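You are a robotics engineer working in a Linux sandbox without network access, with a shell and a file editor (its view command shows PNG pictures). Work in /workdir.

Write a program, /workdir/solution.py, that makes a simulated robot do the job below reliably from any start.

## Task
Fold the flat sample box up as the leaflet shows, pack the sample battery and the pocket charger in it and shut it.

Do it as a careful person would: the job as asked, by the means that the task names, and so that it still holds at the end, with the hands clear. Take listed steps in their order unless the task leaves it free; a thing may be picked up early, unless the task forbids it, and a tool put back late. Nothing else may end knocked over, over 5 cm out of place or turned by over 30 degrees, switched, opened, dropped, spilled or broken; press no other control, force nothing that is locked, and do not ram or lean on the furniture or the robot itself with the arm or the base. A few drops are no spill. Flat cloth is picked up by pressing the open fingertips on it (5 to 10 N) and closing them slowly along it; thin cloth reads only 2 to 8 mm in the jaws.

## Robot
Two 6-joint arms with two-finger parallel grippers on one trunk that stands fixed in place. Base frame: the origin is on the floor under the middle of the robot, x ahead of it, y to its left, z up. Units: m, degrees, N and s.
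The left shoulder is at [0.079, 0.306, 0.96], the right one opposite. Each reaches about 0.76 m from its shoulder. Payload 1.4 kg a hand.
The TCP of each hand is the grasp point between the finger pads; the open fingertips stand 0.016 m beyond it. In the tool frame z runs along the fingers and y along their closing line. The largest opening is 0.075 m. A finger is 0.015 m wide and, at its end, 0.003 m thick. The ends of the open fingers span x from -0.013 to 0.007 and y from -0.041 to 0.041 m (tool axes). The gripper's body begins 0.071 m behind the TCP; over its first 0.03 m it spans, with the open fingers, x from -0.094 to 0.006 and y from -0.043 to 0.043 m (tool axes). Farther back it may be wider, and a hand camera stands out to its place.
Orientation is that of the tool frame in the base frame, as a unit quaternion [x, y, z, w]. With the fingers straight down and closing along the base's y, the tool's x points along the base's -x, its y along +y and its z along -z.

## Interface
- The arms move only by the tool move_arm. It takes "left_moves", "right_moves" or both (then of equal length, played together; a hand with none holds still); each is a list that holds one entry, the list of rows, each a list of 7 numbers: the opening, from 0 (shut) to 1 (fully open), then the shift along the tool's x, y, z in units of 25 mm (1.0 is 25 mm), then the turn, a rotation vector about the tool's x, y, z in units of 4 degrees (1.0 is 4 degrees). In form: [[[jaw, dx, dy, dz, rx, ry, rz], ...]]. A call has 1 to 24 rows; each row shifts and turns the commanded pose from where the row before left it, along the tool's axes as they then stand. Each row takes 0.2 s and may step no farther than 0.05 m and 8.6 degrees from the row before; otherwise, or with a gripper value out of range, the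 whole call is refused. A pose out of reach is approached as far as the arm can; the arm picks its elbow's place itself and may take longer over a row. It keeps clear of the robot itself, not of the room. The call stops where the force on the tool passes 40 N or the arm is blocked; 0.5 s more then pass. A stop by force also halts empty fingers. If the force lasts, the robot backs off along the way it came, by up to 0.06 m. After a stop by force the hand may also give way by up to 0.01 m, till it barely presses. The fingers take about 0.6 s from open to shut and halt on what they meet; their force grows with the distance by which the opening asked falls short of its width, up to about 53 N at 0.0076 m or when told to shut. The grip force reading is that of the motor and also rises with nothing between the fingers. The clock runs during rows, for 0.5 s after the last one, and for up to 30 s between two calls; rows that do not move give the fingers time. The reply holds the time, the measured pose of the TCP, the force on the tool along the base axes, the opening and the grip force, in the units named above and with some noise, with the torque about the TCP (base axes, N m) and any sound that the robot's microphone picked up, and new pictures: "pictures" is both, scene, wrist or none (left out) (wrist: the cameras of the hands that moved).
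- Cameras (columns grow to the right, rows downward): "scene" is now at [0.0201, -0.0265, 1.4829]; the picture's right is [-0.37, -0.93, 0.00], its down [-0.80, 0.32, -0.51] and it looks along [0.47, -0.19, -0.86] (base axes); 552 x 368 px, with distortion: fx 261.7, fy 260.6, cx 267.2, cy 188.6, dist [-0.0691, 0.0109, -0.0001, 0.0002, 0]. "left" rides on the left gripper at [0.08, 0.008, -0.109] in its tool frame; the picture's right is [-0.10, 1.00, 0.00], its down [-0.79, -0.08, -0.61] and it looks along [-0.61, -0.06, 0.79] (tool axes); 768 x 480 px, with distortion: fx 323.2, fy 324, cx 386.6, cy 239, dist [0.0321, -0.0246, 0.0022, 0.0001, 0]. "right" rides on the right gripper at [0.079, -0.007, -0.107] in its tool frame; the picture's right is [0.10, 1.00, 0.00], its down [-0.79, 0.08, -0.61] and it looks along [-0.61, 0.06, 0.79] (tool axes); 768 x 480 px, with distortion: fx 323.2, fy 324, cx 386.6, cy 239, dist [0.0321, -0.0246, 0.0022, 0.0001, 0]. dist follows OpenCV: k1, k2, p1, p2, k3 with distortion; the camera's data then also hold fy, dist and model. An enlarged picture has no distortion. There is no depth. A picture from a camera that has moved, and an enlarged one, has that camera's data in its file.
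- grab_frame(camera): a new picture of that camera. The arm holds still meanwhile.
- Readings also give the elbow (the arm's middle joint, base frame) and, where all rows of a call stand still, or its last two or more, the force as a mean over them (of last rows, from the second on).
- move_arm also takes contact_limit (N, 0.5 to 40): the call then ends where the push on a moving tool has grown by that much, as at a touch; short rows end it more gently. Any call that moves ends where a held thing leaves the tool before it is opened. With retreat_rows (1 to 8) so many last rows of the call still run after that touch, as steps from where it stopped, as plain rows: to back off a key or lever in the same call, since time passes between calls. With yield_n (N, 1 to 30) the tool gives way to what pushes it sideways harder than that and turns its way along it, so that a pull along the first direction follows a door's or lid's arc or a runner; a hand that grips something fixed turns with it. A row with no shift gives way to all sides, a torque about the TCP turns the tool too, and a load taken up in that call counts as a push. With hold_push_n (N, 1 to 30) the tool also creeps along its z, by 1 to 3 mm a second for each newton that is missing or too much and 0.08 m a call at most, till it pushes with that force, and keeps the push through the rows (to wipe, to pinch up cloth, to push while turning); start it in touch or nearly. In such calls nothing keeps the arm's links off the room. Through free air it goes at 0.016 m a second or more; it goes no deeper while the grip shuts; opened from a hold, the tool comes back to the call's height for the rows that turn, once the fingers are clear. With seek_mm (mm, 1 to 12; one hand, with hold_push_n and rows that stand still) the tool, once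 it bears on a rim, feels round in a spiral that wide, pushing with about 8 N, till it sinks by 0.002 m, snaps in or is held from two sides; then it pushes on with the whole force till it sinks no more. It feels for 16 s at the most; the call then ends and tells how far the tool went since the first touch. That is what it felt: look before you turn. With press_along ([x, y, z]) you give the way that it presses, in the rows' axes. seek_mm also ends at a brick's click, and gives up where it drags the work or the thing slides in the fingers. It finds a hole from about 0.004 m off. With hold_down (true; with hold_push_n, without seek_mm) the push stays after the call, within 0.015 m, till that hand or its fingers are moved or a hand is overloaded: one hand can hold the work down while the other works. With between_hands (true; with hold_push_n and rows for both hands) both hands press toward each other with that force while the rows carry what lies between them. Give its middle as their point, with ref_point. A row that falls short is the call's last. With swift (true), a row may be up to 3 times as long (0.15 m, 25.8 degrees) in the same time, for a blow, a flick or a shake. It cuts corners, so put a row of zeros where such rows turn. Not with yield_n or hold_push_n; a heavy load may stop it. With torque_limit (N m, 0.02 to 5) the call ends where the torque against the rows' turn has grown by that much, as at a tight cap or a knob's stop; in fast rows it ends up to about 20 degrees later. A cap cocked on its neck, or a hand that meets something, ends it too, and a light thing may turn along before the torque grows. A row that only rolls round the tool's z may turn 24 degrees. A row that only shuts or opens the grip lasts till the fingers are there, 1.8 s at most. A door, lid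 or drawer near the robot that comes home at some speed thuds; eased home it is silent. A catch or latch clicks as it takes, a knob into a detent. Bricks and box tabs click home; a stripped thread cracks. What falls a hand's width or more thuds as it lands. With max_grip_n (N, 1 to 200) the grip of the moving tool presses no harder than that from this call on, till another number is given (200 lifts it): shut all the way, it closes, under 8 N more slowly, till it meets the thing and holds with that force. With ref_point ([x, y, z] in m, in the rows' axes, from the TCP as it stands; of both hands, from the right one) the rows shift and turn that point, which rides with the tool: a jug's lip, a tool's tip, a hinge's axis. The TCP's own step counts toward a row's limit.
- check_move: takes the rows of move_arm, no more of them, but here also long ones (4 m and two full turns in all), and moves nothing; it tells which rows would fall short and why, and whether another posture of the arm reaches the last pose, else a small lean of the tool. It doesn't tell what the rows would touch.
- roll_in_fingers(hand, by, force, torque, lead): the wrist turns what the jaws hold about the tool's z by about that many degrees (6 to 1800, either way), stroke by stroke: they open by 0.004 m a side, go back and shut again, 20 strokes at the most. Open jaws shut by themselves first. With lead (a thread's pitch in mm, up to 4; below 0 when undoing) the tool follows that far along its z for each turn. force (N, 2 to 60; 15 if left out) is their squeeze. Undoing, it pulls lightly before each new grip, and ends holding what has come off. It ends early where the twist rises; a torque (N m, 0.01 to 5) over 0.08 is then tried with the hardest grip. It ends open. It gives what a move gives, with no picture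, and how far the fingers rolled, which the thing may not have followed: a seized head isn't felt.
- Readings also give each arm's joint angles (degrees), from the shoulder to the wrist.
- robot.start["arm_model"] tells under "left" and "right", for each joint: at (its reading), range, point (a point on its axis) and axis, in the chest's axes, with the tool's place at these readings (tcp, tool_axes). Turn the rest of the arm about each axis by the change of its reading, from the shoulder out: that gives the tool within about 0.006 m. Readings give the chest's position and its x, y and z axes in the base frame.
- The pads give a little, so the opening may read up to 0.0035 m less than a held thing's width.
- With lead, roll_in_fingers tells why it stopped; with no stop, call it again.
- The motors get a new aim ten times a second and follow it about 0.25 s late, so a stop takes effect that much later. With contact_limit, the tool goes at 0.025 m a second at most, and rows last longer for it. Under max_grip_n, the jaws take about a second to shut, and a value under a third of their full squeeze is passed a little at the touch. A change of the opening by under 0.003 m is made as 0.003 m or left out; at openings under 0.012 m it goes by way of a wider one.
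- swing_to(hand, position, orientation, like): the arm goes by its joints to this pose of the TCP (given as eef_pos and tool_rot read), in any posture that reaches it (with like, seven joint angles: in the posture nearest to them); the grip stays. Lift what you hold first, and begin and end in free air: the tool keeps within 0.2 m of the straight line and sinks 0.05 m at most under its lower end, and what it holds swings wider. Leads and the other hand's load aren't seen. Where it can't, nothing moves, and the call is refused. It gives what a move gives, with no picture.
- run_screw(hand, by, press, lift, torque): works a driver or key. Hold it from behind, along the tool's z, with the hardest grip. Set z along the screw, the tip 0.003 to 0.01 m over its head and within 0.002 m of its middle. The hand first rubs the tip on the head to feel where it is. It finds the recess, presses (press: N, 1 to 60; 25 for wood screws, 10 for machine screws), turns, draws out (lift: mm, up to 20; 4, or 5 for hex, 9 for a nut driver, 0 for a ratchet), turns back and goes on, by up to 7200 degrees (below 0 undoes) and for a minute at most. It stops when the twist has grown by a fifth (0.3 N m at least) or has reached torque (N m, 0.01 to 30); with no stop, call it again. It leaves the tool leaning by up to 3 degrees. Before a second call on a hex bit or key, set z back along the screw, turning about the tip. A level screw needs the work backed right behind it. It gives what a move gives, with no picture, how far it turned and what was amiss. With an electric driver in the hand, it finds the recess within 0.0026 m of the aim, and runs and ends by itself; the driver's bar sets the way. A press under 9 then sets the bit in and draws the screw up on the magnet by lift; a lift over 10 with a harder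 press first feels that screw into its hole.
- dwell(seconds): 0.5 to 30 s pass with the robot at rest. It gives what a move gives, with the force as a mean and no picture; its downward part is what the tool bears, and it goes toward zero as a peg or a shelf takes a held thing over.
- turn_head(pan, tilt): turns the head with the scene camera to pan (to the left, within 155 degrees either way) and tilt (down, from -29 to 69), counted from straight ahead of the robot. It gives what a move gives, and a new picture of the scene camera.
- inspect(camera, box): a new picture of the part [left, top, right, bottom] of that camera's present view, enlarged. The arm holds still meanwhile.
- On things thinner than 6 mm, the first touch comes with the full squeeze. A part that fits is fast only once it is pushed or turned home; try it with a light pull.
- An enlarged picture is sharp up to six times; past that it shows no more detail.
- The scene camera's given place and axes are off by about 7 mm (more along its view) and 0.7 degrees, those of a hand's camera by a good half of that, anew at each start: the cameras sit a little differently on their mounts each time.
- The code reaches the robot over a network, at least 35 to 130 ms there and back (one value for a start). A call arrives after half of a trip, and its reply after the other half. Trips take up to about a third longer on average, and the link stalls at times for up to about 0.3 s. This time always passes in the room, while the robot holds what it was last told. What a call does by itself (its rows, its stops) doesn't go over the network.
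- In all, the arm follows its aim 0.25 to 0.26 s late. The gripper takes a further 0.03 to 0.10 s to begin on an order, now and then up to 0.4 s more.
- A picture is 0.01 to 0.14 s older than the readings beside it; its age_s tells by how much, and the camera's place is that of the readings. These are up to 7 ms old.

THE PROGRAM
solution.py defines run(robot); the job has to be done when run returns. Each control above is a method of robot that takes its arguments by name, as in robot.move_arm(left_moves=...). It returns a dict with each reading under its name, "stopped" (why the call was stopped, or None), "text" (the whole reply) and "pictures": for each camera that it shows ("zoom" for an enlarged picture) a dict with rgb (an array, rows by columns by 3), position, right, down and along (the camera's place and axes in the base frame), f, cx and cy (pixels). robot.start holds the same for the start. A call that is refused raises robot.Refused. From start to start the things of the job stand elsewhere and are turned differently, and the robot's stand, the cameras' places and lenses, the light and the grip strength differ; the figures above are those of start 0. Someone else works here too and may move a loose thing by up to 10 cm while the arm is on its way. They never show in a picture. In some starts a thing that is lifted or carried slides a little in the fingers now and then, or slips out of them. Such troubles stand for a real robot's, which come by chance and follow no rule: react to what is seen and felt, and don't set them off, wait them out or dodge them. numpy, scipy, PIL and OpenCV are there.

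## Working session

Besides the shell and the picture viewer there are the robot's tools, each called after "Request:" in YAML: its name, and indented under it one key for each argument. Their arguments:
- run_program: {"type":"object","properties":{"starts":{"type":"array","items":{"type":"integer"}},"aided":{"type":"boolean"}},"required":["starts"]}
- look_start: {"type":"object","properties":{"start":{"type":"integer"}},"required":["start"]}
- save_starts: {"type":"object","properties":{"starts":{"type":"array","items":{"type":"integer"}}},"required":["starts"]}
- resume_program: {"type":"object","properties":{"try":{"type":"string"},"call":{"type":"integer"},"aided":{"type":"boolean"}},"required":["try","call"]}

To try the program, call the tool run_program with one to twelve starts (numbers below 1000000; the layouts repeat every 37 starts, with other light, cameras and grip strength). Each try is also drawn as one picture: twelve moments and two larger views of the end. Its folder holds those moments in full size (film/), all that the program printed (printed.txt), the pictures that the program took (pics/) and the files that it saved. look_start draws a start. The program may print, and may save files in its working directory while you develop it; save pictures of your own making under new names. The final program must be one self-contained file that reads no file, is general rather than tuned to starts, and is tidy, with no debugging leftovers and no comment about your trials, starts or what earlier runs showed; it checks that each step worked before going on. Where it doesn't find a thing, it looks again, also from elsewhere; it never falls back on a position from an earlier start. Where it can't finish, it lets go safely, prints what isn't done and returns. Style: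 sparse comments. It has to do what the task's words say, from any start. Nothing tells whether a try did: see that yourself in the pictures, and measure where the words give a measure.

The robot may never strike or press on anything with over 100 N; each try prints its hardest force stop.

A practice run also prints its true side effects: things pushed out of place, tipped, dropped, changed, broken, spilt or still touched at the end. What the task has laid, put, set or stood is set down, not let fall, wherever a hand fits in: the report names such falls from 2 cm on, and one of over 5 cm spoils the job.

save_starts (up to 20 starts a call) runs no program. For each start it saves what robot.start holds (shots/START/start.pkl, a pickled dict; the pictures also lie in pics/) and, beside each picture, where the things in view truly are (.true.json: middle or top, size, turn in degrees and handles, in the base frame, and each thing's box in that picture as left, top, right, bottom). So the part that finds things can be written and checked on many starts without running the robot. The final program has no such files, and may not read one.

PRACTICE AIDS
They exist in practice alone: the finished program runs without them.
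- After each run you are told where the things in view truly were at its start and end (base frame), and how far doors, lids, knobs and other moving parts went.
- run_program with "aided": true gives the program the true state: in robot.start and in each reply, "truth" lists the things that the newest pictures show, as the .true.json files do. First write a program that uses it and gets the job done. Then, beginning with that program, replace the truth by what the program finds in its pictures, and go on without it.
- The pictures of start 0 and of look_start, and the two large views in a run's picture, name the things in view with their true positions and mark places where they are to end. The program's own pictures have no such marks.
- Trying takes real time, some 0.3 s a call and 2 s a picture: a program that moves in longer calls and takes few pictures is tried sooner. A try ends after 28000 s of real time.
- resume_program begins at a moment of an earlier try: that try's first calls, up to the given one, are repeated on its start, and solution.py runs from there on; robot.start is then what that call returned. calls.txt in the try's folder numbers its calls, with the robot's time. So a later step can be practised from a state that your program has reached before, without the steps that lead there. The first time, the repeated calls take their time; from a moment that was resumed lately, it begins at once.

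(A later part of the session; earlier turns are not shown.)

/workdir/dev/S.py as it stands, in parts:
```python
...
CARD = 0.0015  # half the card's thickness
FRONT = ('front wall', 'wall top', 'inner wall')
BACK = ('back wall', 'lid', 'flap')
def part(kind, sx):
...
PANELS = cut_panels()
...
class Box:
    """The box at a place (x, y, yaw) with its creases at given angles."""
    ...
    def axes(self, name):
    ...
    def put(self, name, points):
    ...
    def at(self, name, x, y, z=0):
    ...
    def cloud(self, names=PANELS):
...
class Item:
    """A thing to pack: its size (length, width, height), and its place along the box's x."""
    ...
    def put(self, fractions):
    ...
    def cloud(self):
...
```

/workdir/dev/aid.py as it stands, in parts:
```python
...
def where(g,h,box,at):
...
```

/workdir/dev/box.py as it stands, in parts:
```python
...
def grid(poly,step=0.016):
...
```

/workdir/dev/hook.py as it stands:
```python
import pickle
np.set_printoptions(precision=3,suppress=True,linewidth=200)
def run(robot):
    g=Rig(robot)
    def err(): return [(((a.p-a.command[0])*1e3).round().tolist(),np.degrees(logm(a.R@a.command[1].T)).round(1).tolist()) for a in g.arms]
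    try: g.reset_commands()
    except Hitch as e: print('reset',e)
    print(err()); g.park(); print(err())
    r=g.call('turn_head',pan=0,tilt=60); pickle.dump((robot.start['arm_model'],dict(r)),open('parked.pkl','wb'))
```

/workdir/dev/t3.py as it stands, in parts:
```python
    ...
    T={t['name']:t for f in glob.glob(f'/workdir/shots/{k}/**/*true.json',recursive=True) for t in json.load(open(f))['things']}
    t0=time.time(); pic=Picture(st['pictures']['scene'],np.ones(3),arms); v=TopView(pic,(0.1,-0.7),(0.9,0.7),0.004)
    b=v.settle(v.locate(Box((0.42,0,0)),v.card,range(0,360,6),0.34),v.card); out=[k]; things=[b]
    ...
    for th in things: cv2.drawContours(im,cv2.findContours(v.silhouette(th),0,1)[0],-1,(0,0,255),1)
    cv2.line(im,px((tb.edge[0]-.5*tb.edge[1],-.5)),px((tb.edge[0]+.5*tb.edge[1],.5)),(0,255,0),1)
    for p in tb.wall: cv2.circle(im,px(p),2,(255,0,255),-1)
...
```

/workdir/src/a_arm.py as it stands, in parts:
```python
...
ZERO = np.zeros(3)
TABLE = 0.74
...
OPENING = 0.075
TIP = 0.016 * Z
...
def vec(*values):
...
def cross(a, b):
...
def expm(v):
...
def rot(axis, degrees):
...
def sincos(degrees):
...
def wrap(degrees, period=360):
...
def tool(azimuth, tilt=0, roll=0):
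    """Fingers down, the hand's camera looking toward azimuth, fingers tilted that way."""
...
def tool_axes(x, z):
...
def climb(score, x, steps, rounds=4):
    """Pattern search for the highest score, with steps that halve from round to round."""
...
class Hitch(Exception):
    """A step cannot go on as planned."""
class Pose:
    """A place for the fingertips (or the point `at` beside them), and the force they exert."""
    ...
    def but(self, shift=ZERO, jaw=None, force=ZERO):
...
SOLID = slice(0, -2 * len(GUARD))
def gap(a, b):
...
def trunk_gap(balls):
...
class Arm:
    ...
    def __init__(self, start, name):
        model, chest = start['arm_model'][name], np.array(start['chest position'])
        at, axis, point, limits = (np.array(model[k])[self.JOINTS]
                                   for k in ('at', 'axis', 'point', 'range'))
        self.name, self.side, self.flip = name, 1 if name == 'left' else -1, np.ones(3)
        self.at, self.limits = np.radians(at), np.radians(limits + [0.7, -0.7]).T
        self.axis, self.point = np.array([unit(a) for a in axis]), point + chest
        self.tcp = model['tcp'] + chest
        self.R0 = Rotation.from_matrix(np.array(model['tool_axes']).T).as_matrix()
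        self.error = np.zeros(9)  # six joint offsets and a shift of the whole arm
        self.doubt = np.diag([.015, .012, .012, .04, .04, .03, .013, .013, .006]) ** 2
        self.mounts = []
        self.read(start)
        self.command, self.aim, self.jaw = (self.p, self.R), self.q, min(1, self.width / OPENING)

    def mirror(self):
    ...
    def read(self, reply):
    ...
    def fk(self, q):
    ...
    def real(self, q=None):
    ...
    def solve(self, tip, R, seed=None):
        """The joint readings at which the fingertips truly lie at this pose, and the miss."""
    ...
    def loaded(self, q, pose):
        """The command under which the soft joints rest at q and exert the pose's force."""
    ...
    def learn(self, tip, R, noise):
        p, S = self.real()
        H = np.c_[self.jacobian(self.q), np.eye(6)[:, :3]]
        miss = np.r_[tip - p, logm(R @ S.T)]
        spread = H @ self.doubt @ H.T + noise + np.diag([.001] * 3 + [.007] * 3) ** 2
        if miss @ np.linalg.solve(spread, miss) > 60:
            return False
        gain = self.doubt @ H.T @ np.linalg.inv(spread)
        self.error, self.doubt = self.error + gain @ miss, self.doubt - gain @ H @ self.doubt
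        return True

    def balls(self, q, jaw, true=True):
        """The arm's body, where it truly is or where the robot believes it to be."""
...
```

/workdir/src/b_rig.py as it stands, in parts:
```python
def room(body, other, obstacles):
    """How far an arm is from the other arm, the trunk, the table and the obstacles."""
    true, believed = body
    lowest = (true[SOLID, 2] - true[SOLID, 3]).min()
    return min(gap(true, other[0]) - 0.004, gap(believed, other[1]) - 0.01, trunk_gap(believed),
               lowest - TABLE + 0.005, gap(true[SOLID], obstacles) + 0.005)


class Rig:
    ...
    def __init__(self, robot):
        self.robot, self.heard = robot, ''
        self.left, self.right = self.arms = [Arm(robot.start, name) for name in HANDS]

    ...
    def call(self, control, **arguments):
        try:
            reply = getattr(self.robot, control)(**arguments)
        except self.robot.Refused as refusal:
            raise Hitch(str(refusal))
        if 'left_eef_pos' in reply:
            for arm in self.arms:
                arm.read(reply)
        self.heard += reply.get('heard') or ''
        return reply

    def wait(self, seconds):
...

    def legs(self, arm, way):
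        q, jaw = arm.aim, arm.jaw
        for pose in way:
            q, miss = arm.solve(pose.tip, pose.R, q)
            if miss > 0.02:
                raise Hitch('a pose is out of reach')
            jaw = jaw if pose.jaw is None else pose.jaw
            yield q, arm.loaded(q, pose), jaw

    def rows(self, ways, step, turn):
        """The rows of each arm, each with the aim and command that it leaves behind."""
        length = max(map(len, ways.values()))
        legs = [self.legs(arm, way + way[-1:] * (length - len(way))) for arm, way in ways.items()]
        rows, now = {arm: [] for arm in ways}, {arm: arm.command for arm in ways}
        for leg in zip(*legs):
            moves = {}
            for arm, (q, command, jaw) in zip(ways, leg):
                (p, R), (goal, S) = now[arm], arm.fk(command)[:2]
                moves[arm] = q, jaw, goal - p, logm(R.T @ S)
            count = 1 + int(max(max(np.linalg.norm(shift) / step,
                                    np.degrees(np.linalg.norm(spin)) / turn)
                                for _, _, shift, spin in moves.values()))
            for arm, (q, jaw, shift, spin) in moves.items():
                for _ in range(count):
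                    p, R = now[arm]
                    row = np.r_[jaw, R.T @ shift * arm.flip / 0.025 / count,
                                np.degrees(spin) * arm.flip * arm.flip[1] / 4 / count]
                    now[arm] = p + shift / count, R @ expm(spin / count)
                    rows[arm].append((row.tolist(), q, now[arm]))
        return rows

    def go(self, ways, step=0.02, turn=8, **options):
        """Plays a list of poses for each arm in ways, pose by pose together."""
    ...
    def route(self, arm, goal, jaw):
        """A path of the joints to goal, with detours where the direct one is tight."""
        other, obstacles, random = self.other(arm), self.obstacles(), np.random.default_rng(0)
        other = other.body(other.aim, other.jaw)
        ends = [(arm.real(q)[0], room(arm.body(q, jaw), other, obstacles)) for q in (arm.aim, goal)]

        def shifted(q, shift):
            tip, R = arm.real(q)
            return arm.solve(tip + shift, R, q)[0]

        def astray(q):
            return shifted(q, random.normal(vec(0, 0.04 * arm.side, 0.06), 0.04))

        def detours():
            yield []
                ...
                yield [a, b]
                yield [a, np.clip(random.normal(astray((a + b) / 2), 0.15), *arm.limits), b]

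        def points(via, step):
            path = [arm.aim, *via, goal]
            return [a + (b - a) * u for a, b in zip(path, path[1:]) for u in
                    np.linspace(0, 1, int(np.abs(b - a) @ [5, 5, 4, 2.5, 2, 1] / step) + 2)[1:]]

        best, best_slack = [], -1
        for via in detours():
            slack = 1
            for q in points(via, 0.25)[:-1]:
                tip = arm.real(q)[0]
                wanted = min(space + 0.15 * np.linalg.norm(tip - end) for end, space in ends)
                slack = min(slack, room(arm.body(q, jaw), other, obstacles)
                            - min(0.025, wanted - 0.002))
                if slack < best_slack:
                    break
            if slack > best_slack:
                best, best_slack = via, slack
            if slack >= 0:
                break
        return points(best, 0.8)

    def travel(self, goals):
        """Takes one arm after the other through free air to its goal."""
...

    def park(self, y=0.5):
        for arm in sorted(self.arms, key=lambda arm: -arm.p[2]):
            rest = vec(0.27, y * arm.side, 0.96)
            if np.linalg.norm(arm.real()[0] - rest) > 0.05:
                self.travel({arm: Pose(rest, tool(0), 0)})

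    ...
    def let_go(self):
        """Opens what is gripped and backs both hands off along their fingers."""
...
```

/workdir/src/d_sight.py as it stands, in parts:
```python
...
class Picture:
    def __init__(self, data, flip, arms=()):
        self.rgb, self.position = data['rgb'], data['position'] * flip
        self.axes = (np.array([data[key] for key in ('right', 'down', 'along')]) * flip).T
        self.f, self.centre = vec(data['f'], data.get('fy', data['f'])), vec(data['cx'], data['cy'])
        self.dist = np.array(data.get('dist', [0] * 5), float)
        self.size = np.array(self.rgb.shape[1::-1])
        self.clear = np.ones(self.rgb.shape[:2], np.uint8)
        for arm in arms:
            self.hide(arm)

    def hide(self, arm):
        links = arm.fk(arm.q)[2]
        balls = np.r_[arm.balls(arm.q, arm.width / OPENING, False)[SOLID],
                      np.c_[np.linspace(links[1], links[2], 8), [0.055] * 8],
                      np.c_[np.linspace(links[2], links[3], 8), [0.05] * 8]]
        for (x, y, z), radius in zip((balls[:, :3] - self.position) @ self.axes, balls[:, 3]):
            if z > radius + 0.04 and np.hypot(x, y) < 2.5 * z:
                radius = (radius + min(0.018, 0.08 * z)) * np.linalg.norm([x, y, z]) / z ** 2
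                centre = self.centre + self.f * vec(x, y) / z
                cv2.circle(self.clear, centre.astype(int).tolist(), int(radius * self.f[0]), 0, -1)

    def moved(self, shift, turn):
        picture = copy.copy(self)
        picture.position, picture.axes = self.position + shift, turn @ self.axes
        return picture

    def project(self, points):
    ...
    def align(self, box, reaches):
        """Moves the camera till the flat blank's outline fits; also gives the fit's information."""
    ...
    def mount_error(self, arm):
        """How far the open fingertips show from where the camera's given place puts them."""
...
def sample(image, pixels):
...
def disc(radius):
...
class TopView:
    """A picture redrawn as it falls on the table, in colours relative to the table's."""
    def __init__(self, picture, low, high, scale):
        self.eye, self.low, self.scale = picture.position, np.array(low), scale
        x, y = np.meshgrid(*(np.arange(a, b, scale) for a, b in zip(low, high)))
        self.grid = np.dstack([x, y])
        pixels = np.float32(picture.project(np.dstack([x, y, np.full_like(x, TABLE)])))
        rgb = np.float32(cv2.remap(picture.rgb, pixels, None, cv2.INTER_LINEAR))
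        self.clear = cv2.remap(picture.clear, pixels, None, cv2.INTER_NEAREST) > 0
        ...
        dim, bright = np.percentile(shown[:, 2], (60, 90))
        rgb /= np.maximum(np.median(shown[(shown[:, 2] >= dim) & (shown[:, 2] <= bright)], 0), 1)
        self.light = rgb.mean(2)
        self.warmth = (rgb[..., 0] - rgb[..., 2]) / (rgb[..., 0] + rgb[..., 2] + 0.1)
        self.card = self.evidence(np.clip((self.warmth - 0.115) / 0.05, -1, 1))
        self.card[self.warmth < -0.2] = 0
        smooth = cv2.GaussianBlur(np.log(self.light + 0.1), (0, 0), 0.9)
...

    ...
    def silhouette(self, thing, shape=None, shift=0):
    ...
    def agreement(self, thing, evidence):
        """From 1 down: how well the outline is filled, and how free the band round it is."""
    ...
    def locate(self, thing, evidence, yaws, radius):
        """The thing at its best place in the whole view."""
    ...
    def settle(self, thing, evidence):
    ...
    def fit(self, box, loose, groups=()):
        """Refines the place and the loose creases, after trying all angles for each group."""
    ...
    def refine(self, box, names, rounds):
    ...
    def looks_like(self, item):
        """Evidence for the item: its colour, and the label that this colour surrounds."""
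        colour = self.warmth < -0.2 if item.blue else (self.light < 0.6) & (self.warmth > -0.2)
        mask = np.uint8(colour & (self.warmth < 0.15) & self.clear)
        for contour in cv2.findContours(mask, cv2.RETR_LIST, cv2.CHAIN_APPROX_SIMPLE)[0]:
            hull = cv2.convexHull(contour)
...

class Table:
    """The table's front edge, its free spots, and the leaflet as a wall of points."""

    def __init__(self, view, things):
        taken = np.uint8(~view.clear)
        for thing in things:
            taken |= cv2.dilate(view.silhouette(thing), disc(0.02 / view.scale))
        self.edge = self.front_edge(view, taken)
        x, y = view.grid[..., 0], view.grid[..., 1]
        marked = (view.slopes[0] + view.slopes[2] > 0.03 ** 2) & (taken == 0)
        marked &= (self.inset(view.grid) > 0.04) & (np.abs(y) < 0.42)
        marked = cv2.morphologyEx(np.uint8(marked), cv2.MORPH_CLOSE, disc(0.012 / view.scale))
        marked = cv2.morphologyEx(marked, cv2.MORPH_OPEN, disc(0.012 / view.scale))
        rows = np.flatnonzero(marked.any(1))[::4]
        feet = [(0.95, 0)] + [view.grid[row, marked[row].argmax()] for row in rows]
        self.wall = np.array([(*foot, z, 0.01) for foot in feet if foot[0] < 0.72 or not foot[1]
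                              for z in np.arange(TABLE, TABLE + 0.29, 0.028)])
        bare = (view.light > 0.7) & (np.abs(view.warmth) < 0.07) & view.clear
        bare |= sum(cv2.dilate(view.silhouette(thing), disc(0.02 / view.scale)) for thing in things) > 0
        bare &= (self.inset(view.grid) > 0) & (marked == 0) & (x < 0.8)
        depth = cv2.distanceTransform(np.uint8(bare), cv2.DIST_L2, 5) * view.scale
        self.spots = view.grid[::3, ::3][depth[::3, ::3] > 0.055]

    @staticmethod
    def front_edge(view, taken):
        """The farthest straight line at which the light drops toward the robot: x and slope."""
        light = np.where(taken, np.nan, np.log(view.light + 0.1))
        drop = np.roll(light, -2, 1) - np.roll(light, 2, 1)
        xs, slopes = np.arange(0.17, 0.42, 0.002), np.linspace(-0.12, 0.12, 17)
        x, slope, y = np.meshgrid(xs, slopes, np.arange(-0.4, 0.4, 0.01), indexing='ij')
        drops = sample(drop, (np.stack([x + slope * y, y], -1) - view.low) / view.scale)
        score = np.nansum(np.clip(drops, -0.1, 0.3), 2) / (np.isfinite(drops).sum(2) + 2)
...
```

View /workdir/pics/s.png

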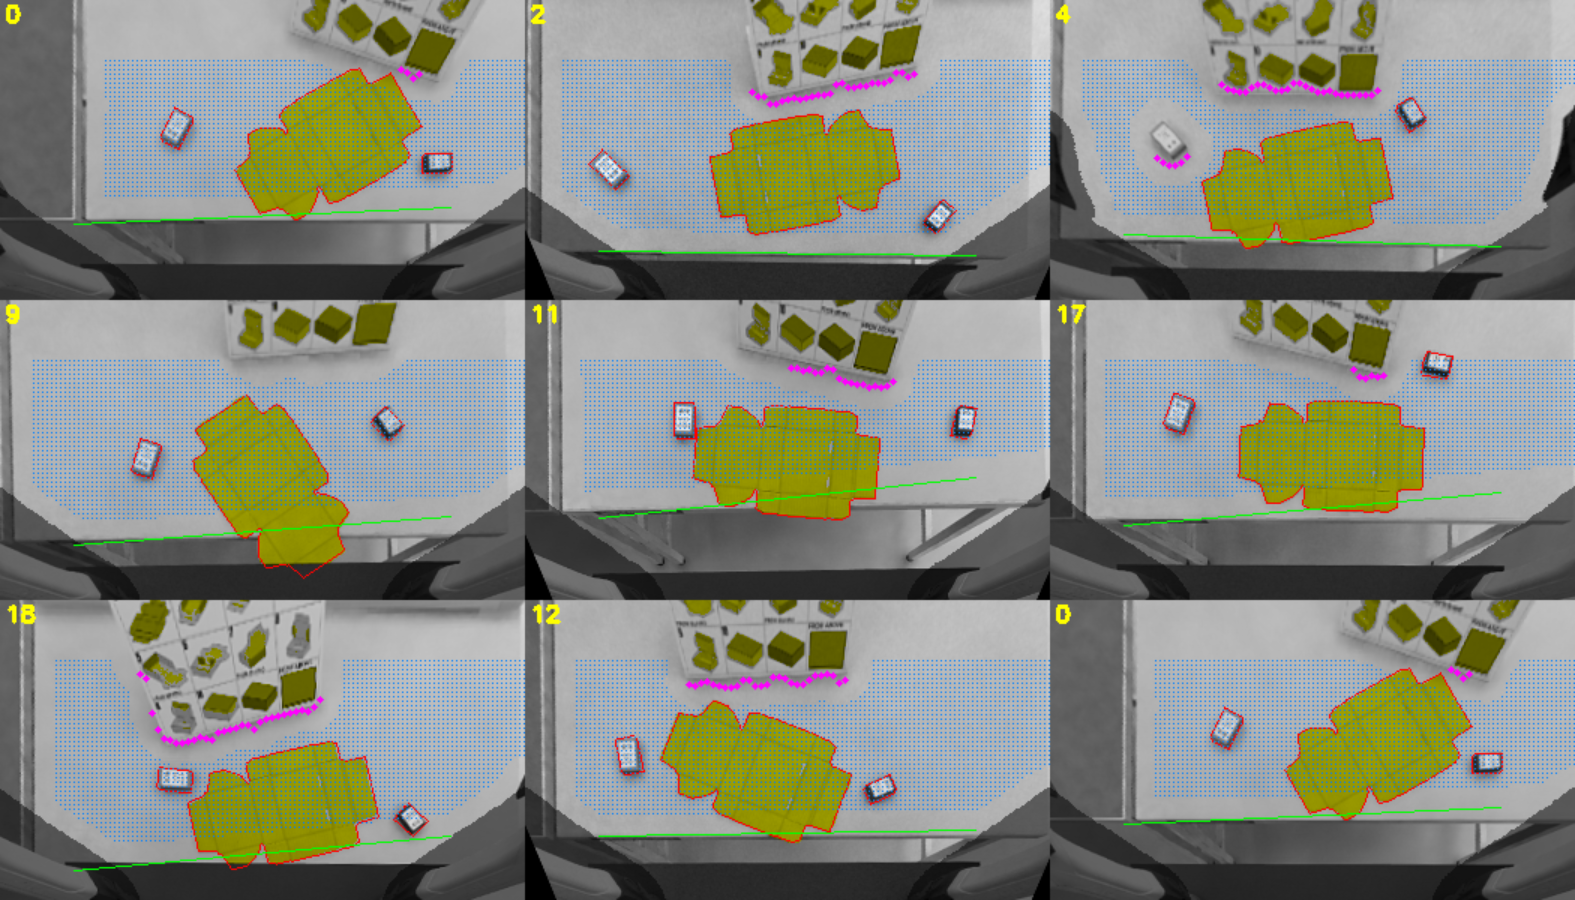

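```bash
cd /workdir; python3 - <<'E'
s=open('src/d_sight.py').read()
a=s.index("    def hide(self, arm):"); b=s.index("    def moved(self, shift, turn):")
s=s[:a]+'''    def hide(self, balls):
        for (x, y, z), radius in zip((balls[:, :3] - self.position) @ self.axes, balls[:, 3]):
            if z > radius + 0.04 and np.hypot(x, y) < 2.5 * z:
                radius = (radius + min(0.016, 0.08 * z)) * np.linalg.norm([x, y, z]) / z ** 2
                centre = self.centre + self.f * vec(x, y) / z
                cv2.circle(self.clear, centre.astype(int).tolist(), int(radius * self.f[0]), 0, -1)

'''+s[b:]
s=s.replace("def __init__(self, data, flip, arms=()):","def __init__(self, data, arms):\n        flip = arms[0].flip")
s=s.replace("            self.hide(arm)\n","            self.hide(arm.outline())\n")
s=s.replace('''        self.light = rgb.mean(2)
        self.warmth = (rgb[..., 0] - rgb[..., 2]) / (rgb[..., 0] + rgb[..., 2] + 0.1)
''','''        self.light, self.blue = rgb.mean(2), rgb[..., 2] - rgb[..., 0] > 0.14
        self.warmth = (rgb[..., 0] - rgb[..., 2]) / (rgb[..., 0] + rgb[..., 2] + 0.1)
''')
s=s.replace("self.card[self.warmth < -0.2] = 0","self.card[self.blue] = 0")
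s=s.replace('''        colour = self.warmth < -0.2 if item.blue else (self.light < 0.6) & (self.warmth > -0.2)
        mask = np.uint8(colour & (self.warmth < 0.15) & self.clear)
''','''        dark = (self.light < 0.6) & (self.warmth < 0.15) & ~self.blue
        mask = np.uint8((self.blue if item.blue else dark) & self.clear)
''')
a=s.index("class Table:")
s=s[:a]+'''class Table:
    """The table's front edge, its free spots, and the leaflet as a wall of points."""

    def __init__(self, view, things):
        taken = sum(cv2.dilate(view.silhouette(thing), disc(0.02 / view.scale)) for thing in things) > 0
        self.edge = self.front_edge(view, view.clear & ~taken)
        x, y = view.grid[..., 0], view.grid[..., 1]
        printed = (view.slopes[0] + view.slopes[2] > 0.03 ** 2) & view.clear & ~taken
        printed = np.uint8(printed & (x > self.edge + 0.1) & (np.abs(y) < 0.42))
        for operation in (cv2.MORPH_CLOSE, cv2.MORPH_OPEN):
            printed = cv2.morphologyEx(printed, operation, disc(0.012 / view.scale))
        feet = [view.grid[row, printed[row].argmax()] for row in np.flatnonzero(printed.any(1))[::4]]
        self.wall = np.array([(*foot, z, 0.01) for foot in feet if foot[0] < 0.8
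                              for z in np.arange(TABLE, TABLE + 0.29, 0.028)] + [(1, 0, TABLE, 0)])
        bare = (view.light > 0.7) & (np.abs(view.warmth) < 0.07) & view.clear & (printed == 0)
        depth = cv2.distanceTransform(np.uint8((bare | taken) & (x > self.edge)), cv2.DIST_L2, 5)
        self.spots = view.grid[::3, ::3][depth[::3, ::3] * view.scale > 0.055]

    @staticmethod
    def front_edge(view, free):
        """The x of the farthest line across the view at which the light drops toward the robot."""
        light = np.where(free, np.log(view.light + 0.1), np.nan)
        drop = np.roll(light, -2, 1) - np.roll(light, 2, 1)
        xs = np.arange(0.17, 0.42, 0.002)
        x, slope, y = np.meshgrid(xs, np.linspace(-0.04, 0.04, 9), np.arange(-0.4, 0.4, 0.01),
                                  indexing='ij')
        drops = sample(drop, (np.stack([x + slope * y, y], -1) - view.low) / view.scale)
        score = (np.nansum(drops.clip(-0.1, 0.4), 2) / (np.isfinite(drops).sum(2) + 2)).max(1)
        last = xs[score >= min(0.13, score.max())][-1]
        return xs[np.argmax(score * (xs > last - 0.02) * (xs <= last))]
'''
open('src/d_sight.py','w').write(s)
s=open('src/a_arm.py').read()
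s+='''
    def outline(self):
        """The whole arm as balls, for leaving it out of a picture."""
        joints = self.fk(self.q)[2]
        return np.r_[self.balls(self.q, self.width / OPENING, False)[SOLID],
                     np.c_[np.linspace(joints[1], joints[2], 8), [0.05] * 8],
                     np.c_[np.linspace(joints[2], joints[3], 8), [0.045] * 8]]
'''
s=s.replace("        self.mounts = []\n","        self.mounts, self.sightings = [], 0\n")
s=s.replace('''> 60:
            return False
        gain = self.doubt @ H.T @ np.linalg.inv(spread)
        self.error, self.doubt = self.error + gain @ miss, self.doubt - gain @ H @ self.doubt
        return True
''','''< 60:
            gain = self.doubt @ H.T @ np.linalg.inv(spread)
            self.error, self.doubt = self.error + gain @ miss, self.doubt - gain @ H @ self.doubt
            self.sightings += 1
''')
open('src/a_arm.py','w').write(s)
s=open('src/b_rig.py').read()
s=s.replace('''    """How far an arm is from the other arm, the trunk, the table and the obstacles."""
    true, believed = body
    lowest = (true[SOLID, 2] - true[SOLID, 3]).min()
    return min(gap(true, other[0]) - 0.004, gap(believed, other[1]) - 0.01, trunk_gap(believed),
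               lowest - TABLE + 0.005, gap(true[SOLID], obstacles) + 0.005)
''','''    """How far an arm is from the other arm, the trunk and the obstacles."""
    true, believed = body
    return min(gap(true, other[0]) - 0.004, gap(believed, other[1]) - 0.01, trunk_gap(believed),
               gap(true[SOLID], obstacles) + 0.005)
''')
s=s.replace('''    def legs(self, arm, way):
        q, jaw = arm.aim, arm.jaw
''','''    def legs(self, arm, way, q=None):
        jaw = arm.jaw
''')
s=s.replace("legs = [self.legs(arm, way + way[-1:] * (length - len(way))) for arm, way in ways.items()]","legs = [self.legs(arm, way + way[-1:] * (length - len(way)), arm.aim)\n                for arm, way in ways.items()]")
s=s.replace('''        ends = [(arm.real(q)[0], room(arm.body(q, jaw), other, obstacles)) for q in (arm.aim, goal)]

''','''
        def space(q):
            body = arm.body(q, jaw)
            lowest = (body[0][SOLID, 2] - body[0][SOLID, 3]).min()
            return min(room(body, other, obstacles), lowest - TABLE + 0.005)

''')
s=s.replace("        best, best_slack = [], -1\n","        ends = [(arm.real(q)[0], space(q)) for q in (arm.aim, goal)]\n        best, best_slack = [], -1\n")
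s=s.replace('''                wanted = min(space + 0.15 * np.linalg.norm(tip - end) for end, space in ends)
                slack = min(slack, room(arm.body(q, jaw), other, obstacles)
                            - min(0.025, wanted - 0.002))
''','''                wanted = min(there + 0.15 * np.linalg.norm(tip - end) for end, there in ends)
                slack = min(slack, space(q) - min(0.025, wanted - 0.002))
''')
s=s.replace("def park(self, y=0.5):","def park(self):").replace("rest = vec(0.27, y * arm.side, 0.96)","rest = vec(0.27, 0.5 * arm.side, 0.96)")
s=s.replace("self.heard += reply.get('heard') or ''","self.clicks += str(reply.get('heard')).count('click')").replace("self.robot, self.heard = robot, ''","self.robot, self.clicks = robot, 0")
open('src/b_rig.py','w').write(s)
E
cat > src/e_cell.py <<'E'
WHOLE_TABLE = (0.1, -0.7), (0.9, 0.7)


class Cell(Rig):
    """The rig with its cameras, and what it knows of the box, the items and the table."""

    def __init__(self, robot):
        super().__init__(robot)
        self.box = self.table = self.pan = self.overview = None
        self.items = [Item('battery', (0.085, 0.05, 0.017), True, -0.034),
                      Item('charger', (0.068, 0.044, 0.018), False, 0.036)]
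        self.head_error = ZERO, np.eye(3)

    def placed_items(self):
        return [item for item in self.items if item.place is not None]

    def obstacles(self):
        if self.table is None:
            return super().obstacles()
        clouds = [thing.cloud() for thing in [self.box] + self.placed_items()]
        return np.concatenate(clouds + [self.table.wall])

    def face(self, pan):
        if pan != self.pan:
            reply = self.call('turn_head', pan=pan, tilt=60)
            self.pan, self.overview = pan, Picture(reply['pictures']['scene'], self.arms)

    def head_picture(self, low, high):
        """An enlarged picture of that part of the table."""
        corners = self.overview.project(
            np.array([(x, y, TABLE) for x, y in itertools.product(*zip(low, high))]))
        size = self.overview.size
        half = size / 2 * np.clip((np.ptp(corners, axis=0) / size).max(), 0.17, 1)
        middle = np.clip((corners.min(0) + corners.max(0)) / 2, half, size - half)
        frame = np.r_[middle - half, middle + half].round().astype(int).tolist()
        reply = self.call('inspect', camera='scene', box=frame)
        picture = Picture(reply['pictures']['zoom'], self.arms)
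        (shift, turn), axes = self.head_error, picture.axes
        return picture.moved(axes @ shift, axes @ turn @ axes.T)

    def hand_picture(self, arm):
        picture = Picture(self.call('grab_frame', camera=arm.name)['pictures'][arm.name], self.arms)
        if arm.jaw == 1 and (mount := picture.mount_error(arm)) is not None:
            arm.mounts += [mount] if np.abs(mount).max() < 0.015 else []
        tip, R = arm.real()
        turn, mount = R @ arm.R.T, np.median(arm.mounts or [ZERO], 0)
        position = tip - R @ (TIP + mount) + turn @ (picture.position - arm.p)
        return picture.moved(position - picture.position, turn)

    def view(self, low, high, scale, arm=None, without=()):
        picture = self.hand_picture(arm) if arm else self.head_picture(low, high)
        for item in without:
            picture.hide(item.cloud())
        return TopView(picture, low, high, scale)

    def lookouts(self):
        """Brings one camera after the other to bear on the table; None stands for the head's."""
        for pan in (0, 25, -25):
            self.face(pan)
            yield None
        for arm in self.arms:
            self.travel({arm: Pose(vec(0.33, 0.24 * arm.side, 0.99), tool(-20 * arm.side), 0)})
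            yield arm
            self.park()

    def around_box(self):
        corners = self.box.put('floor', np.array(list(itertools.product((-0.17, 0.17), (-0.22, 0.33), [0]))))
        return corners.min(0)[:2] - [0, 0.02], corners.max(0)[:2] + [0.07, 0.02]

    def box_view(self):
        self.face(0)
        return self.view(*self.around_box(), 0.001, without=self.placed_items())

    def rolled(self):
        return self.box['front wall'] > 78 and sum(self.box[name] for name in FRONT) > 245

    def see(self, *groups):
        """Measures the box anew; the creases in groups may have any angle by now."""
        fixed = [name for name in PANELS if self.rolled() and ('side' in name or 'front ear' in name)]
        loose = [name for name in PANELS if self.box[name] > 2 and name not in fixed]
        lookouts = self.lookouts()
        while True:
            view = self.box_view()
            box = view.fit(self.box, loose, groups)
            if view.agreement(box, view.card) > 0.8:
                self.box = box
                return
            if (arm := next(lookouts, False)) is False:
                raise Hitch('the box is not to be seen')
            view = self.view(*WHOLE_TABLE, 0.004, arm)
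            yaws = self.box.place[2] + np.arange(-48, 49, 6)
            self.box = view.settle(view.locate(self.box, view.card, yaws, 0.34), view.card)
            self.park()

    def spot(self, item, arm=None, radius=0.1):
        """The item as a close look near its supposed place shows it, or None."""
        view = self.view(item.place[:2] - radius, item.place[:2] + radius, 0.0015, arm)
        evidence = view.looks_like(item)
        item = view.settle(view.locate(item, evidence, range(0, 180, 10), 0.08), evidence)
        return item if view.agreement(item, evidence) > 0.65 else None

    def find(self, item):
        self.face(0)
        guess, item.place = item.moved(item.place), None
        if guess.place is not None and (found := self.spot(guess)):
            item.place = found.place
            return
        for arm in self.lookouts():
            view = self.view(*WHOLE_TABLE, 0.004, arm)
            evidence = view.looks_like(item)
            for _ in range(3):
                guess = view.locate(item.moved(vec(0.45, 0, 0)), evidence, range(0, 180, 15), 0.08)
                if found := self.spot(guess, arm):
                    item.place = found.place
                    return
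                evidence[np.linalg.norm(view.grid - guess.place[:2], axis=2) < 0.06] = -1
        raise Hitch(f'the {item.name} is not to be seen')

    def survey(self):
        """Finds the blank, the items and the table. A lid lying to the right mirrors the world."""
        for arm in self.lookouts():
            view = self.view(*WHOLE_TABLE, 0.004, arm)
            box = view.locate(Box((0.42, 0, 0)), view.card, range(-180, 180, 6), 0.34)
            self.box = view.settle(box, view.card)
            if view.agreement(self.box, view.card) > 0.7:
                break
        x, y, yaw = self.box.place
        if abs(yaw) > 90:
            self.left, self.right, self.pan = self.right, self.left, None
            self.box = Box((x, -y, wrap(180 - yaw)))
            for arm in self.arms:
                arm.mirror()
        self.park()
        self.head_error = ZERO, np.eye(3)
        self.see()
        picture = self.head_picture(*self.around_box())
        if fit := picture.align(self.box, (8, 5, 4, 3, 3, 3)):
            self.head_error = ((fit[0].position - picture.position) @ picture.axes,
                               picture.axes.T @ fit[0].axes)
        for item in self.items:
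            self.find(item)
        self.face(0)
        self.table = Table(self.view(*WHOLE_TABLE, 0.004), [self.box] + self.items)

    def approach(self, goals):
        """Brings the hands up to the box, and checks that it still lies where it was seen."""
        self.travel(goals)
        view = self.box_view()
        box = view.refine(self.box, [], 2)
        if (np.abs(box.place - self.box.place) > (0.008, 0.008, 4)).any():
            raise Hitch('the box has moved')

    def sight(self, arm, pose):
        """Learns the arm's error from its camera's picture of the flat blank."""
        self.approach({arm: pose})
        picture, (tip, R) = self.hand_picture(arm), arm.real()
        view = TopView(picture, *self.around_box(), 0.004)
        seen = view.settle(self.box, view.card)
        turn = self.box.B @ seen.B.T
        eye = self.box.at('floor', 0, 0) + turn @ (picture.position - seen.at('floor', 0, 0))
        if fit := picture.moved(eye - picture.position, turn).align(self.box, (30, 20, 12, 8, 5, 4, 3, 3)):
            turn = fit[0].axes @ picture.axes.T
            lever, J = turn @ (tip - picture.position), np.eye(6)
            J[:3, 3:] = cross(np.eye(3), lever).T
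            noise = 0.16 * J @ np.linalg.inv(fit[1] + 1e-3 * np.eye(6)) @ J.T
            arm.learn(fit[0].position + lever, turn @ R, noise)

    def calibrate(self, count):
        spots = (((-0.05, 0.14, 0.08), -30, 0), ((-0.08, 0.04, 0.08), -75, 30),
                 ((0.06, 0.03, 0.06), -60, 15), ((-0.06, 0.09, 0.05), 0, 20),
                 ((-0.02, 0.11, 0.05), -100, 15), ((-0.02, 0.08, 0.09), -45, 10))
        for arm in self.arms:
            for offset, azimuth, tilt in spots[arm.sightings:] + spots[:arm.sightings]:
                if arm.sightings < count:
                    tip = self.box.at('floor', 0, 0.04) + vec(*offset) * [1, arm.side, 1]
                    tip[0] = np.clip(tip[0], 0.3, min(0.46, self.table.wall[:, 0].min() - 0.11))
                    self.sight(arm, Pose(tip, tool(azimuth * arm.side, tilt), 1))
            self.park()
E
cat > src/f_folds.py <<'E'
PINCH = 0.005  # the opening that holds card firmly


class Hold:
    """A hand that keeps the box in place, by pressing on its floor or by gripping a side."""

    def __init__(self, cell, arm, panel, point, R):
        self.cell, self.arm, self.panel = cell, arm, panel
        self.pose = Pose(cell.box.at('floor', *point), cell.box.B @ R, 0)

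    def make_room(self, work, shapes):
        """Varies the pose to keep clear of the other hand's work and of the box in these shapes."""
        arm, other, B, start = self.arm, self.cell.other(self.arm), self.cell.box.B, self.pose
        bodies = [other.body(q, jaw, command) for q, command, jaw in self.cell.legs(other, work)]
        bodies = [np.concatenate(balls) for balls in zip(*bodies)]
        names = [name for name in PANELS if name not in ('floor', self.panel)]
        obstacles = np.concatenate([box.cloud(names) for box in shapes] + [self.cell.table.wall])
        seed = arm.solve(start.tip, start.R)[0]

        def varied(x):
            return Pose(start.tip + B[:, :2] @ x[:2] / 100, expm(B @ x[2:] / 8) @ start.R, 0, -10 * Z)

        def score(x):
            pose = varied(x)
            q, miss = arm.solve(pose.tip, pose.R, seed)
            space = room(arm.body(q, 0, arm.loaded(q, pose)), bodies, obstacles)
            return min(space, 0.015, 0.15 * np.abs(q - arm.limits).min()) - miss - 0.0004 * x @ x

        freedom = np.eye(5) if self.panel == 'floor' else np.eye(5)[1:3]
        self.pose = varied(climb(score, np.zeros(5), freedom, 2)[0]).but()

    def hover(self):
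        if self.panel == 'floor':
            return self.pose.but(0.03 * Z)
        return self.pose.but(0.035 * (Z - 0.5 * self.pose.R[:, 2]), 0.5)

    def pressed(self, press, pull=ZERO):
        return self.pose.but(force=pull - press * Z)

    def land(self, press):
        pose = self.pose
        if self.panel == 'floor':
            way = [pose.but(0.02 * Z), pose.but(0.01 * Z), pose, pose]
        else:
            way = [pose.but(jaw=0.5), pose.but(jaw=0.2), pose.but(jaw=0.2), pose, pose, pose]
        self.cell.go({self.arm: way + [self.pressed(press / 3), self.pressed(press)]})

    def leave(self):
        opened = self.pose.but(jaw=0 if self.panel == 'floor' else 0.5)
        self.cell.go({self.arm: [self.pose, self.pose, opened, opened, self.hover()]})


def side_hold(cell, sx):
    return Hold(cell, cell.right, part('side', sx), (0.0865 * sx, -0.021, 0.04), tool(90, 43))


def floor_hold(cell, x, y, R):
    return Hold(cell, cell.left, 'floor', (x, y, CARD), R)


class Lever:
    """The pad of an open hand's outer finger, which wedges up the free edge of a flat panel."""

    def __init__(self, box, outward, azimuth, rim):
        self.u, self.B, self.azimuth, self.rim = box.B @ outward, box.B, azimuth, rim
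        self.along = box.B @ rot(Z, azimuth) @ X

    def pad(self, point, force=ZERO, corner=-1, rock=-2, yaw=9, ramp=6, jaw=1):
        u = self.u
        R = rot(cross(u, Z), -ramp) @ rot(cross(u, self.along), yaw) @ self.B @ tool(self.azimuth, rock)
        return Pose(point, R, jaw, force, vec(0.0075 * corner, jaw * OPENING / 2 * np.sign(u @ R[:, 1]), 0))

    def under(self, angle, depth, force=ZERO, jaw=1, rock=30):
        point = self.rim(angle) - depth * (Z + 0.15 * self.u) - 0.013 * self.along
        return self.pad(point, force, 1, rock, -6, min(12, 4 + angle / 5), jaw)

    def wedge(self, push, lift, angles):
        """One corner of the pad lifts the edge by friction, then the other rolls in under it."""
        u, rim = self.u, self.rim
        out, force = rim(0) + 0.008 * u, lift * Z - push * u
        landing = [self.pad(out + 0.03 * Z, rock=10), self.pad(out + 0.012 * Z, rock=2), self.pad(out),
                   self.pad(out, -3 * Z), self.pad(out, -3 * Z), self.pad(rim(0), -3 * u - 2 * Z)]
        return landing + [self.pad(rim(0), -push * u - Z)] * 2, [
            self.pad(rim(angles[0]), force, rock=0), self.pad(rim(angles[1]), force, rock=25),
            self.pad(rim(angles[2]), force, rock=25, yaw=-9)]

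    def lift(self, cell, arm, hold, press, push, lift, angles, way, shapes, height):
        """Gets under the edge, which is at that height, and takes it along way: (angle, pose)."""
        landing, rolling = self.wedge(push, lift, angles)
        if height > TABLE + 0.022:
            start = min(range(90), key=lambda angle: abs(self.rim(angle)[2] - height))
            ready = self.under(start, 0.014).but(0.014 * self.u)
            landing, rolling = [ready.but(0.035 * Z), ready], []
            way = [(angle, pose) for angle, pose in way if angle > start] or way[-1:]
        way = rolling + [pose for _, pose in way]
        hold.make_room(landing + way, shapes)
        cell.approach({hold.arm: hold.hover(), arm: landing[0]})
        hold.land(press)
        pulls = [hold.pressed(press, self.u * (-0.6 * pose.force @ self.u)) for pose in landing + way]
        cell.go({arm: landing[1:], hold.arm: pulls[1:len(landing)]})
        cell.go({arm: way, hold.arm: pulls[len(landing):]}, step=0.012, turn=5)


def side_holder(cell, sx):
    if sx > 0:
        return floor_hold(cell, -0.058, -0.004, tool(0, 28, 90))
    return floor_hold(cell, 0.002, 0.032, tool(-115, 27, -82))


def lift_side(cell, sx):
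    box, arm, side, hold = cell.box, cell.right, part('side', sx), side_holder(cell, sx)
    lever = Lever(box, X * sx, 90, lambda a: box.bent(side, a).at(side, 0.1445 * sx, -0.025, -CARD))

    def push(angle, share=1):
        (s, c), u = sincos(angle), lever.u
        force = -6 * u + max(-1, 3.5 - angle / 12) * Z if angle < 50 else 3.2 * (c * Z * 0.5 - s * u)
        return lever.under(angle, min(0.009, 0.005 + angle / 12e3), force * share,
                           1 if angle < 70 else 0.4, min(35, 22 + angle / 4))

    way = [(angle, push(angle)) for angle in (25, 42, 58, 74, 88, 100, 110, 116)]
    lever.lift(cell, arm, hold, 15, 7, 3, (5, 10, 12), way,
               [box.bent(side, 116)], lever.rim(box[side])[2])
    cell.wait(3)
    free = push(72, 0)
    cell.go({arm: [push(104, 0), push(88, 0), free, free.but(0.05 * Z)], hold.arm: [hold.pressed(12)]})
    hold.leave()


def set_side(cell, sx):
    """Bends a side far past upright, so that it stands nearly upright by itself."""
    box, arm, side, hold = cell.box, cell.right, part('side', sx), side_holder(cell, sx)
    u = box.B[:, 0] * sx

    def push(angle, force=0):
        bent = box.bent(side, angle)
        outward, _, normal = bent.axes(side)
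        R = rot(cross(u, Z), -np.interp(angle, (90, 130), (15, 5))) @ box.B @ tool(90, 35)
        return Pose(bent.at(side, 0.1265 * sx, -0.03, -CARD), R, 0,
                    force * (normal - 0.2 * sx * outward * (angle > 100)),
                    vec(0.0075, -0.003 * np.sign(u @ R[:, 1]), 0))

    ready = push(60).but(u * max(0.008, 0.058 * sincos(box[side])[1] - 0.01))
    way = [push(*step) for step in ((70, 3), (90, 3), (105, 3), (120, 4), (130, 5), (140, 6), (148, 6), (152, 6))]
    hold.make_room([ready] + way, [box.bent(side, 138)])
    cell.approach({hold.arm: hold.hover(), arm: ready.but(0.04 * Z)})
    hold.land(12)
    cell.go({arm: [ready] + way, hold.arm: [hold.pressed(12, 2 * u)]}, step=0.012)
    cell.wait(12)
    free = push(70)
    cell.go({arm: [push(angle) for angle in range(140, 65, -15)] + [free, free.but(0.05 * Z)],
             hold.arm: [hold.pressed(12)]}, step=0.015)
    hold.leave()


def crease(cell, arm, hold, take, away, bend, ease, shapes):
    """Grips a panel by its faces, bends it well past its goal, lets it set, and eases it back."""
    leave = ease[-1].but(-0.045 * ease[-1].R[:, 2])
    hold.make_room([take.but(away), take] + bend + [leave], shapes)
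    cell.approach({hold.arm: hold.hover(), arm: take.but(away)})
    hold.land(9)
    cell.go({arm: [take] + [bend[0].but(jaw=0.25)] * 2 + [bend[0]] * 4})
    if arm.width < 0.0009:
        raise Hitch('the card is not between the fingers')
    cell.go({arm: bend}, step=0.015)
    cell.wait(10)
    cell.go({arm: ease + ease[-1:] + [leave]})
    hold.leave()


def eased(grip, goal):
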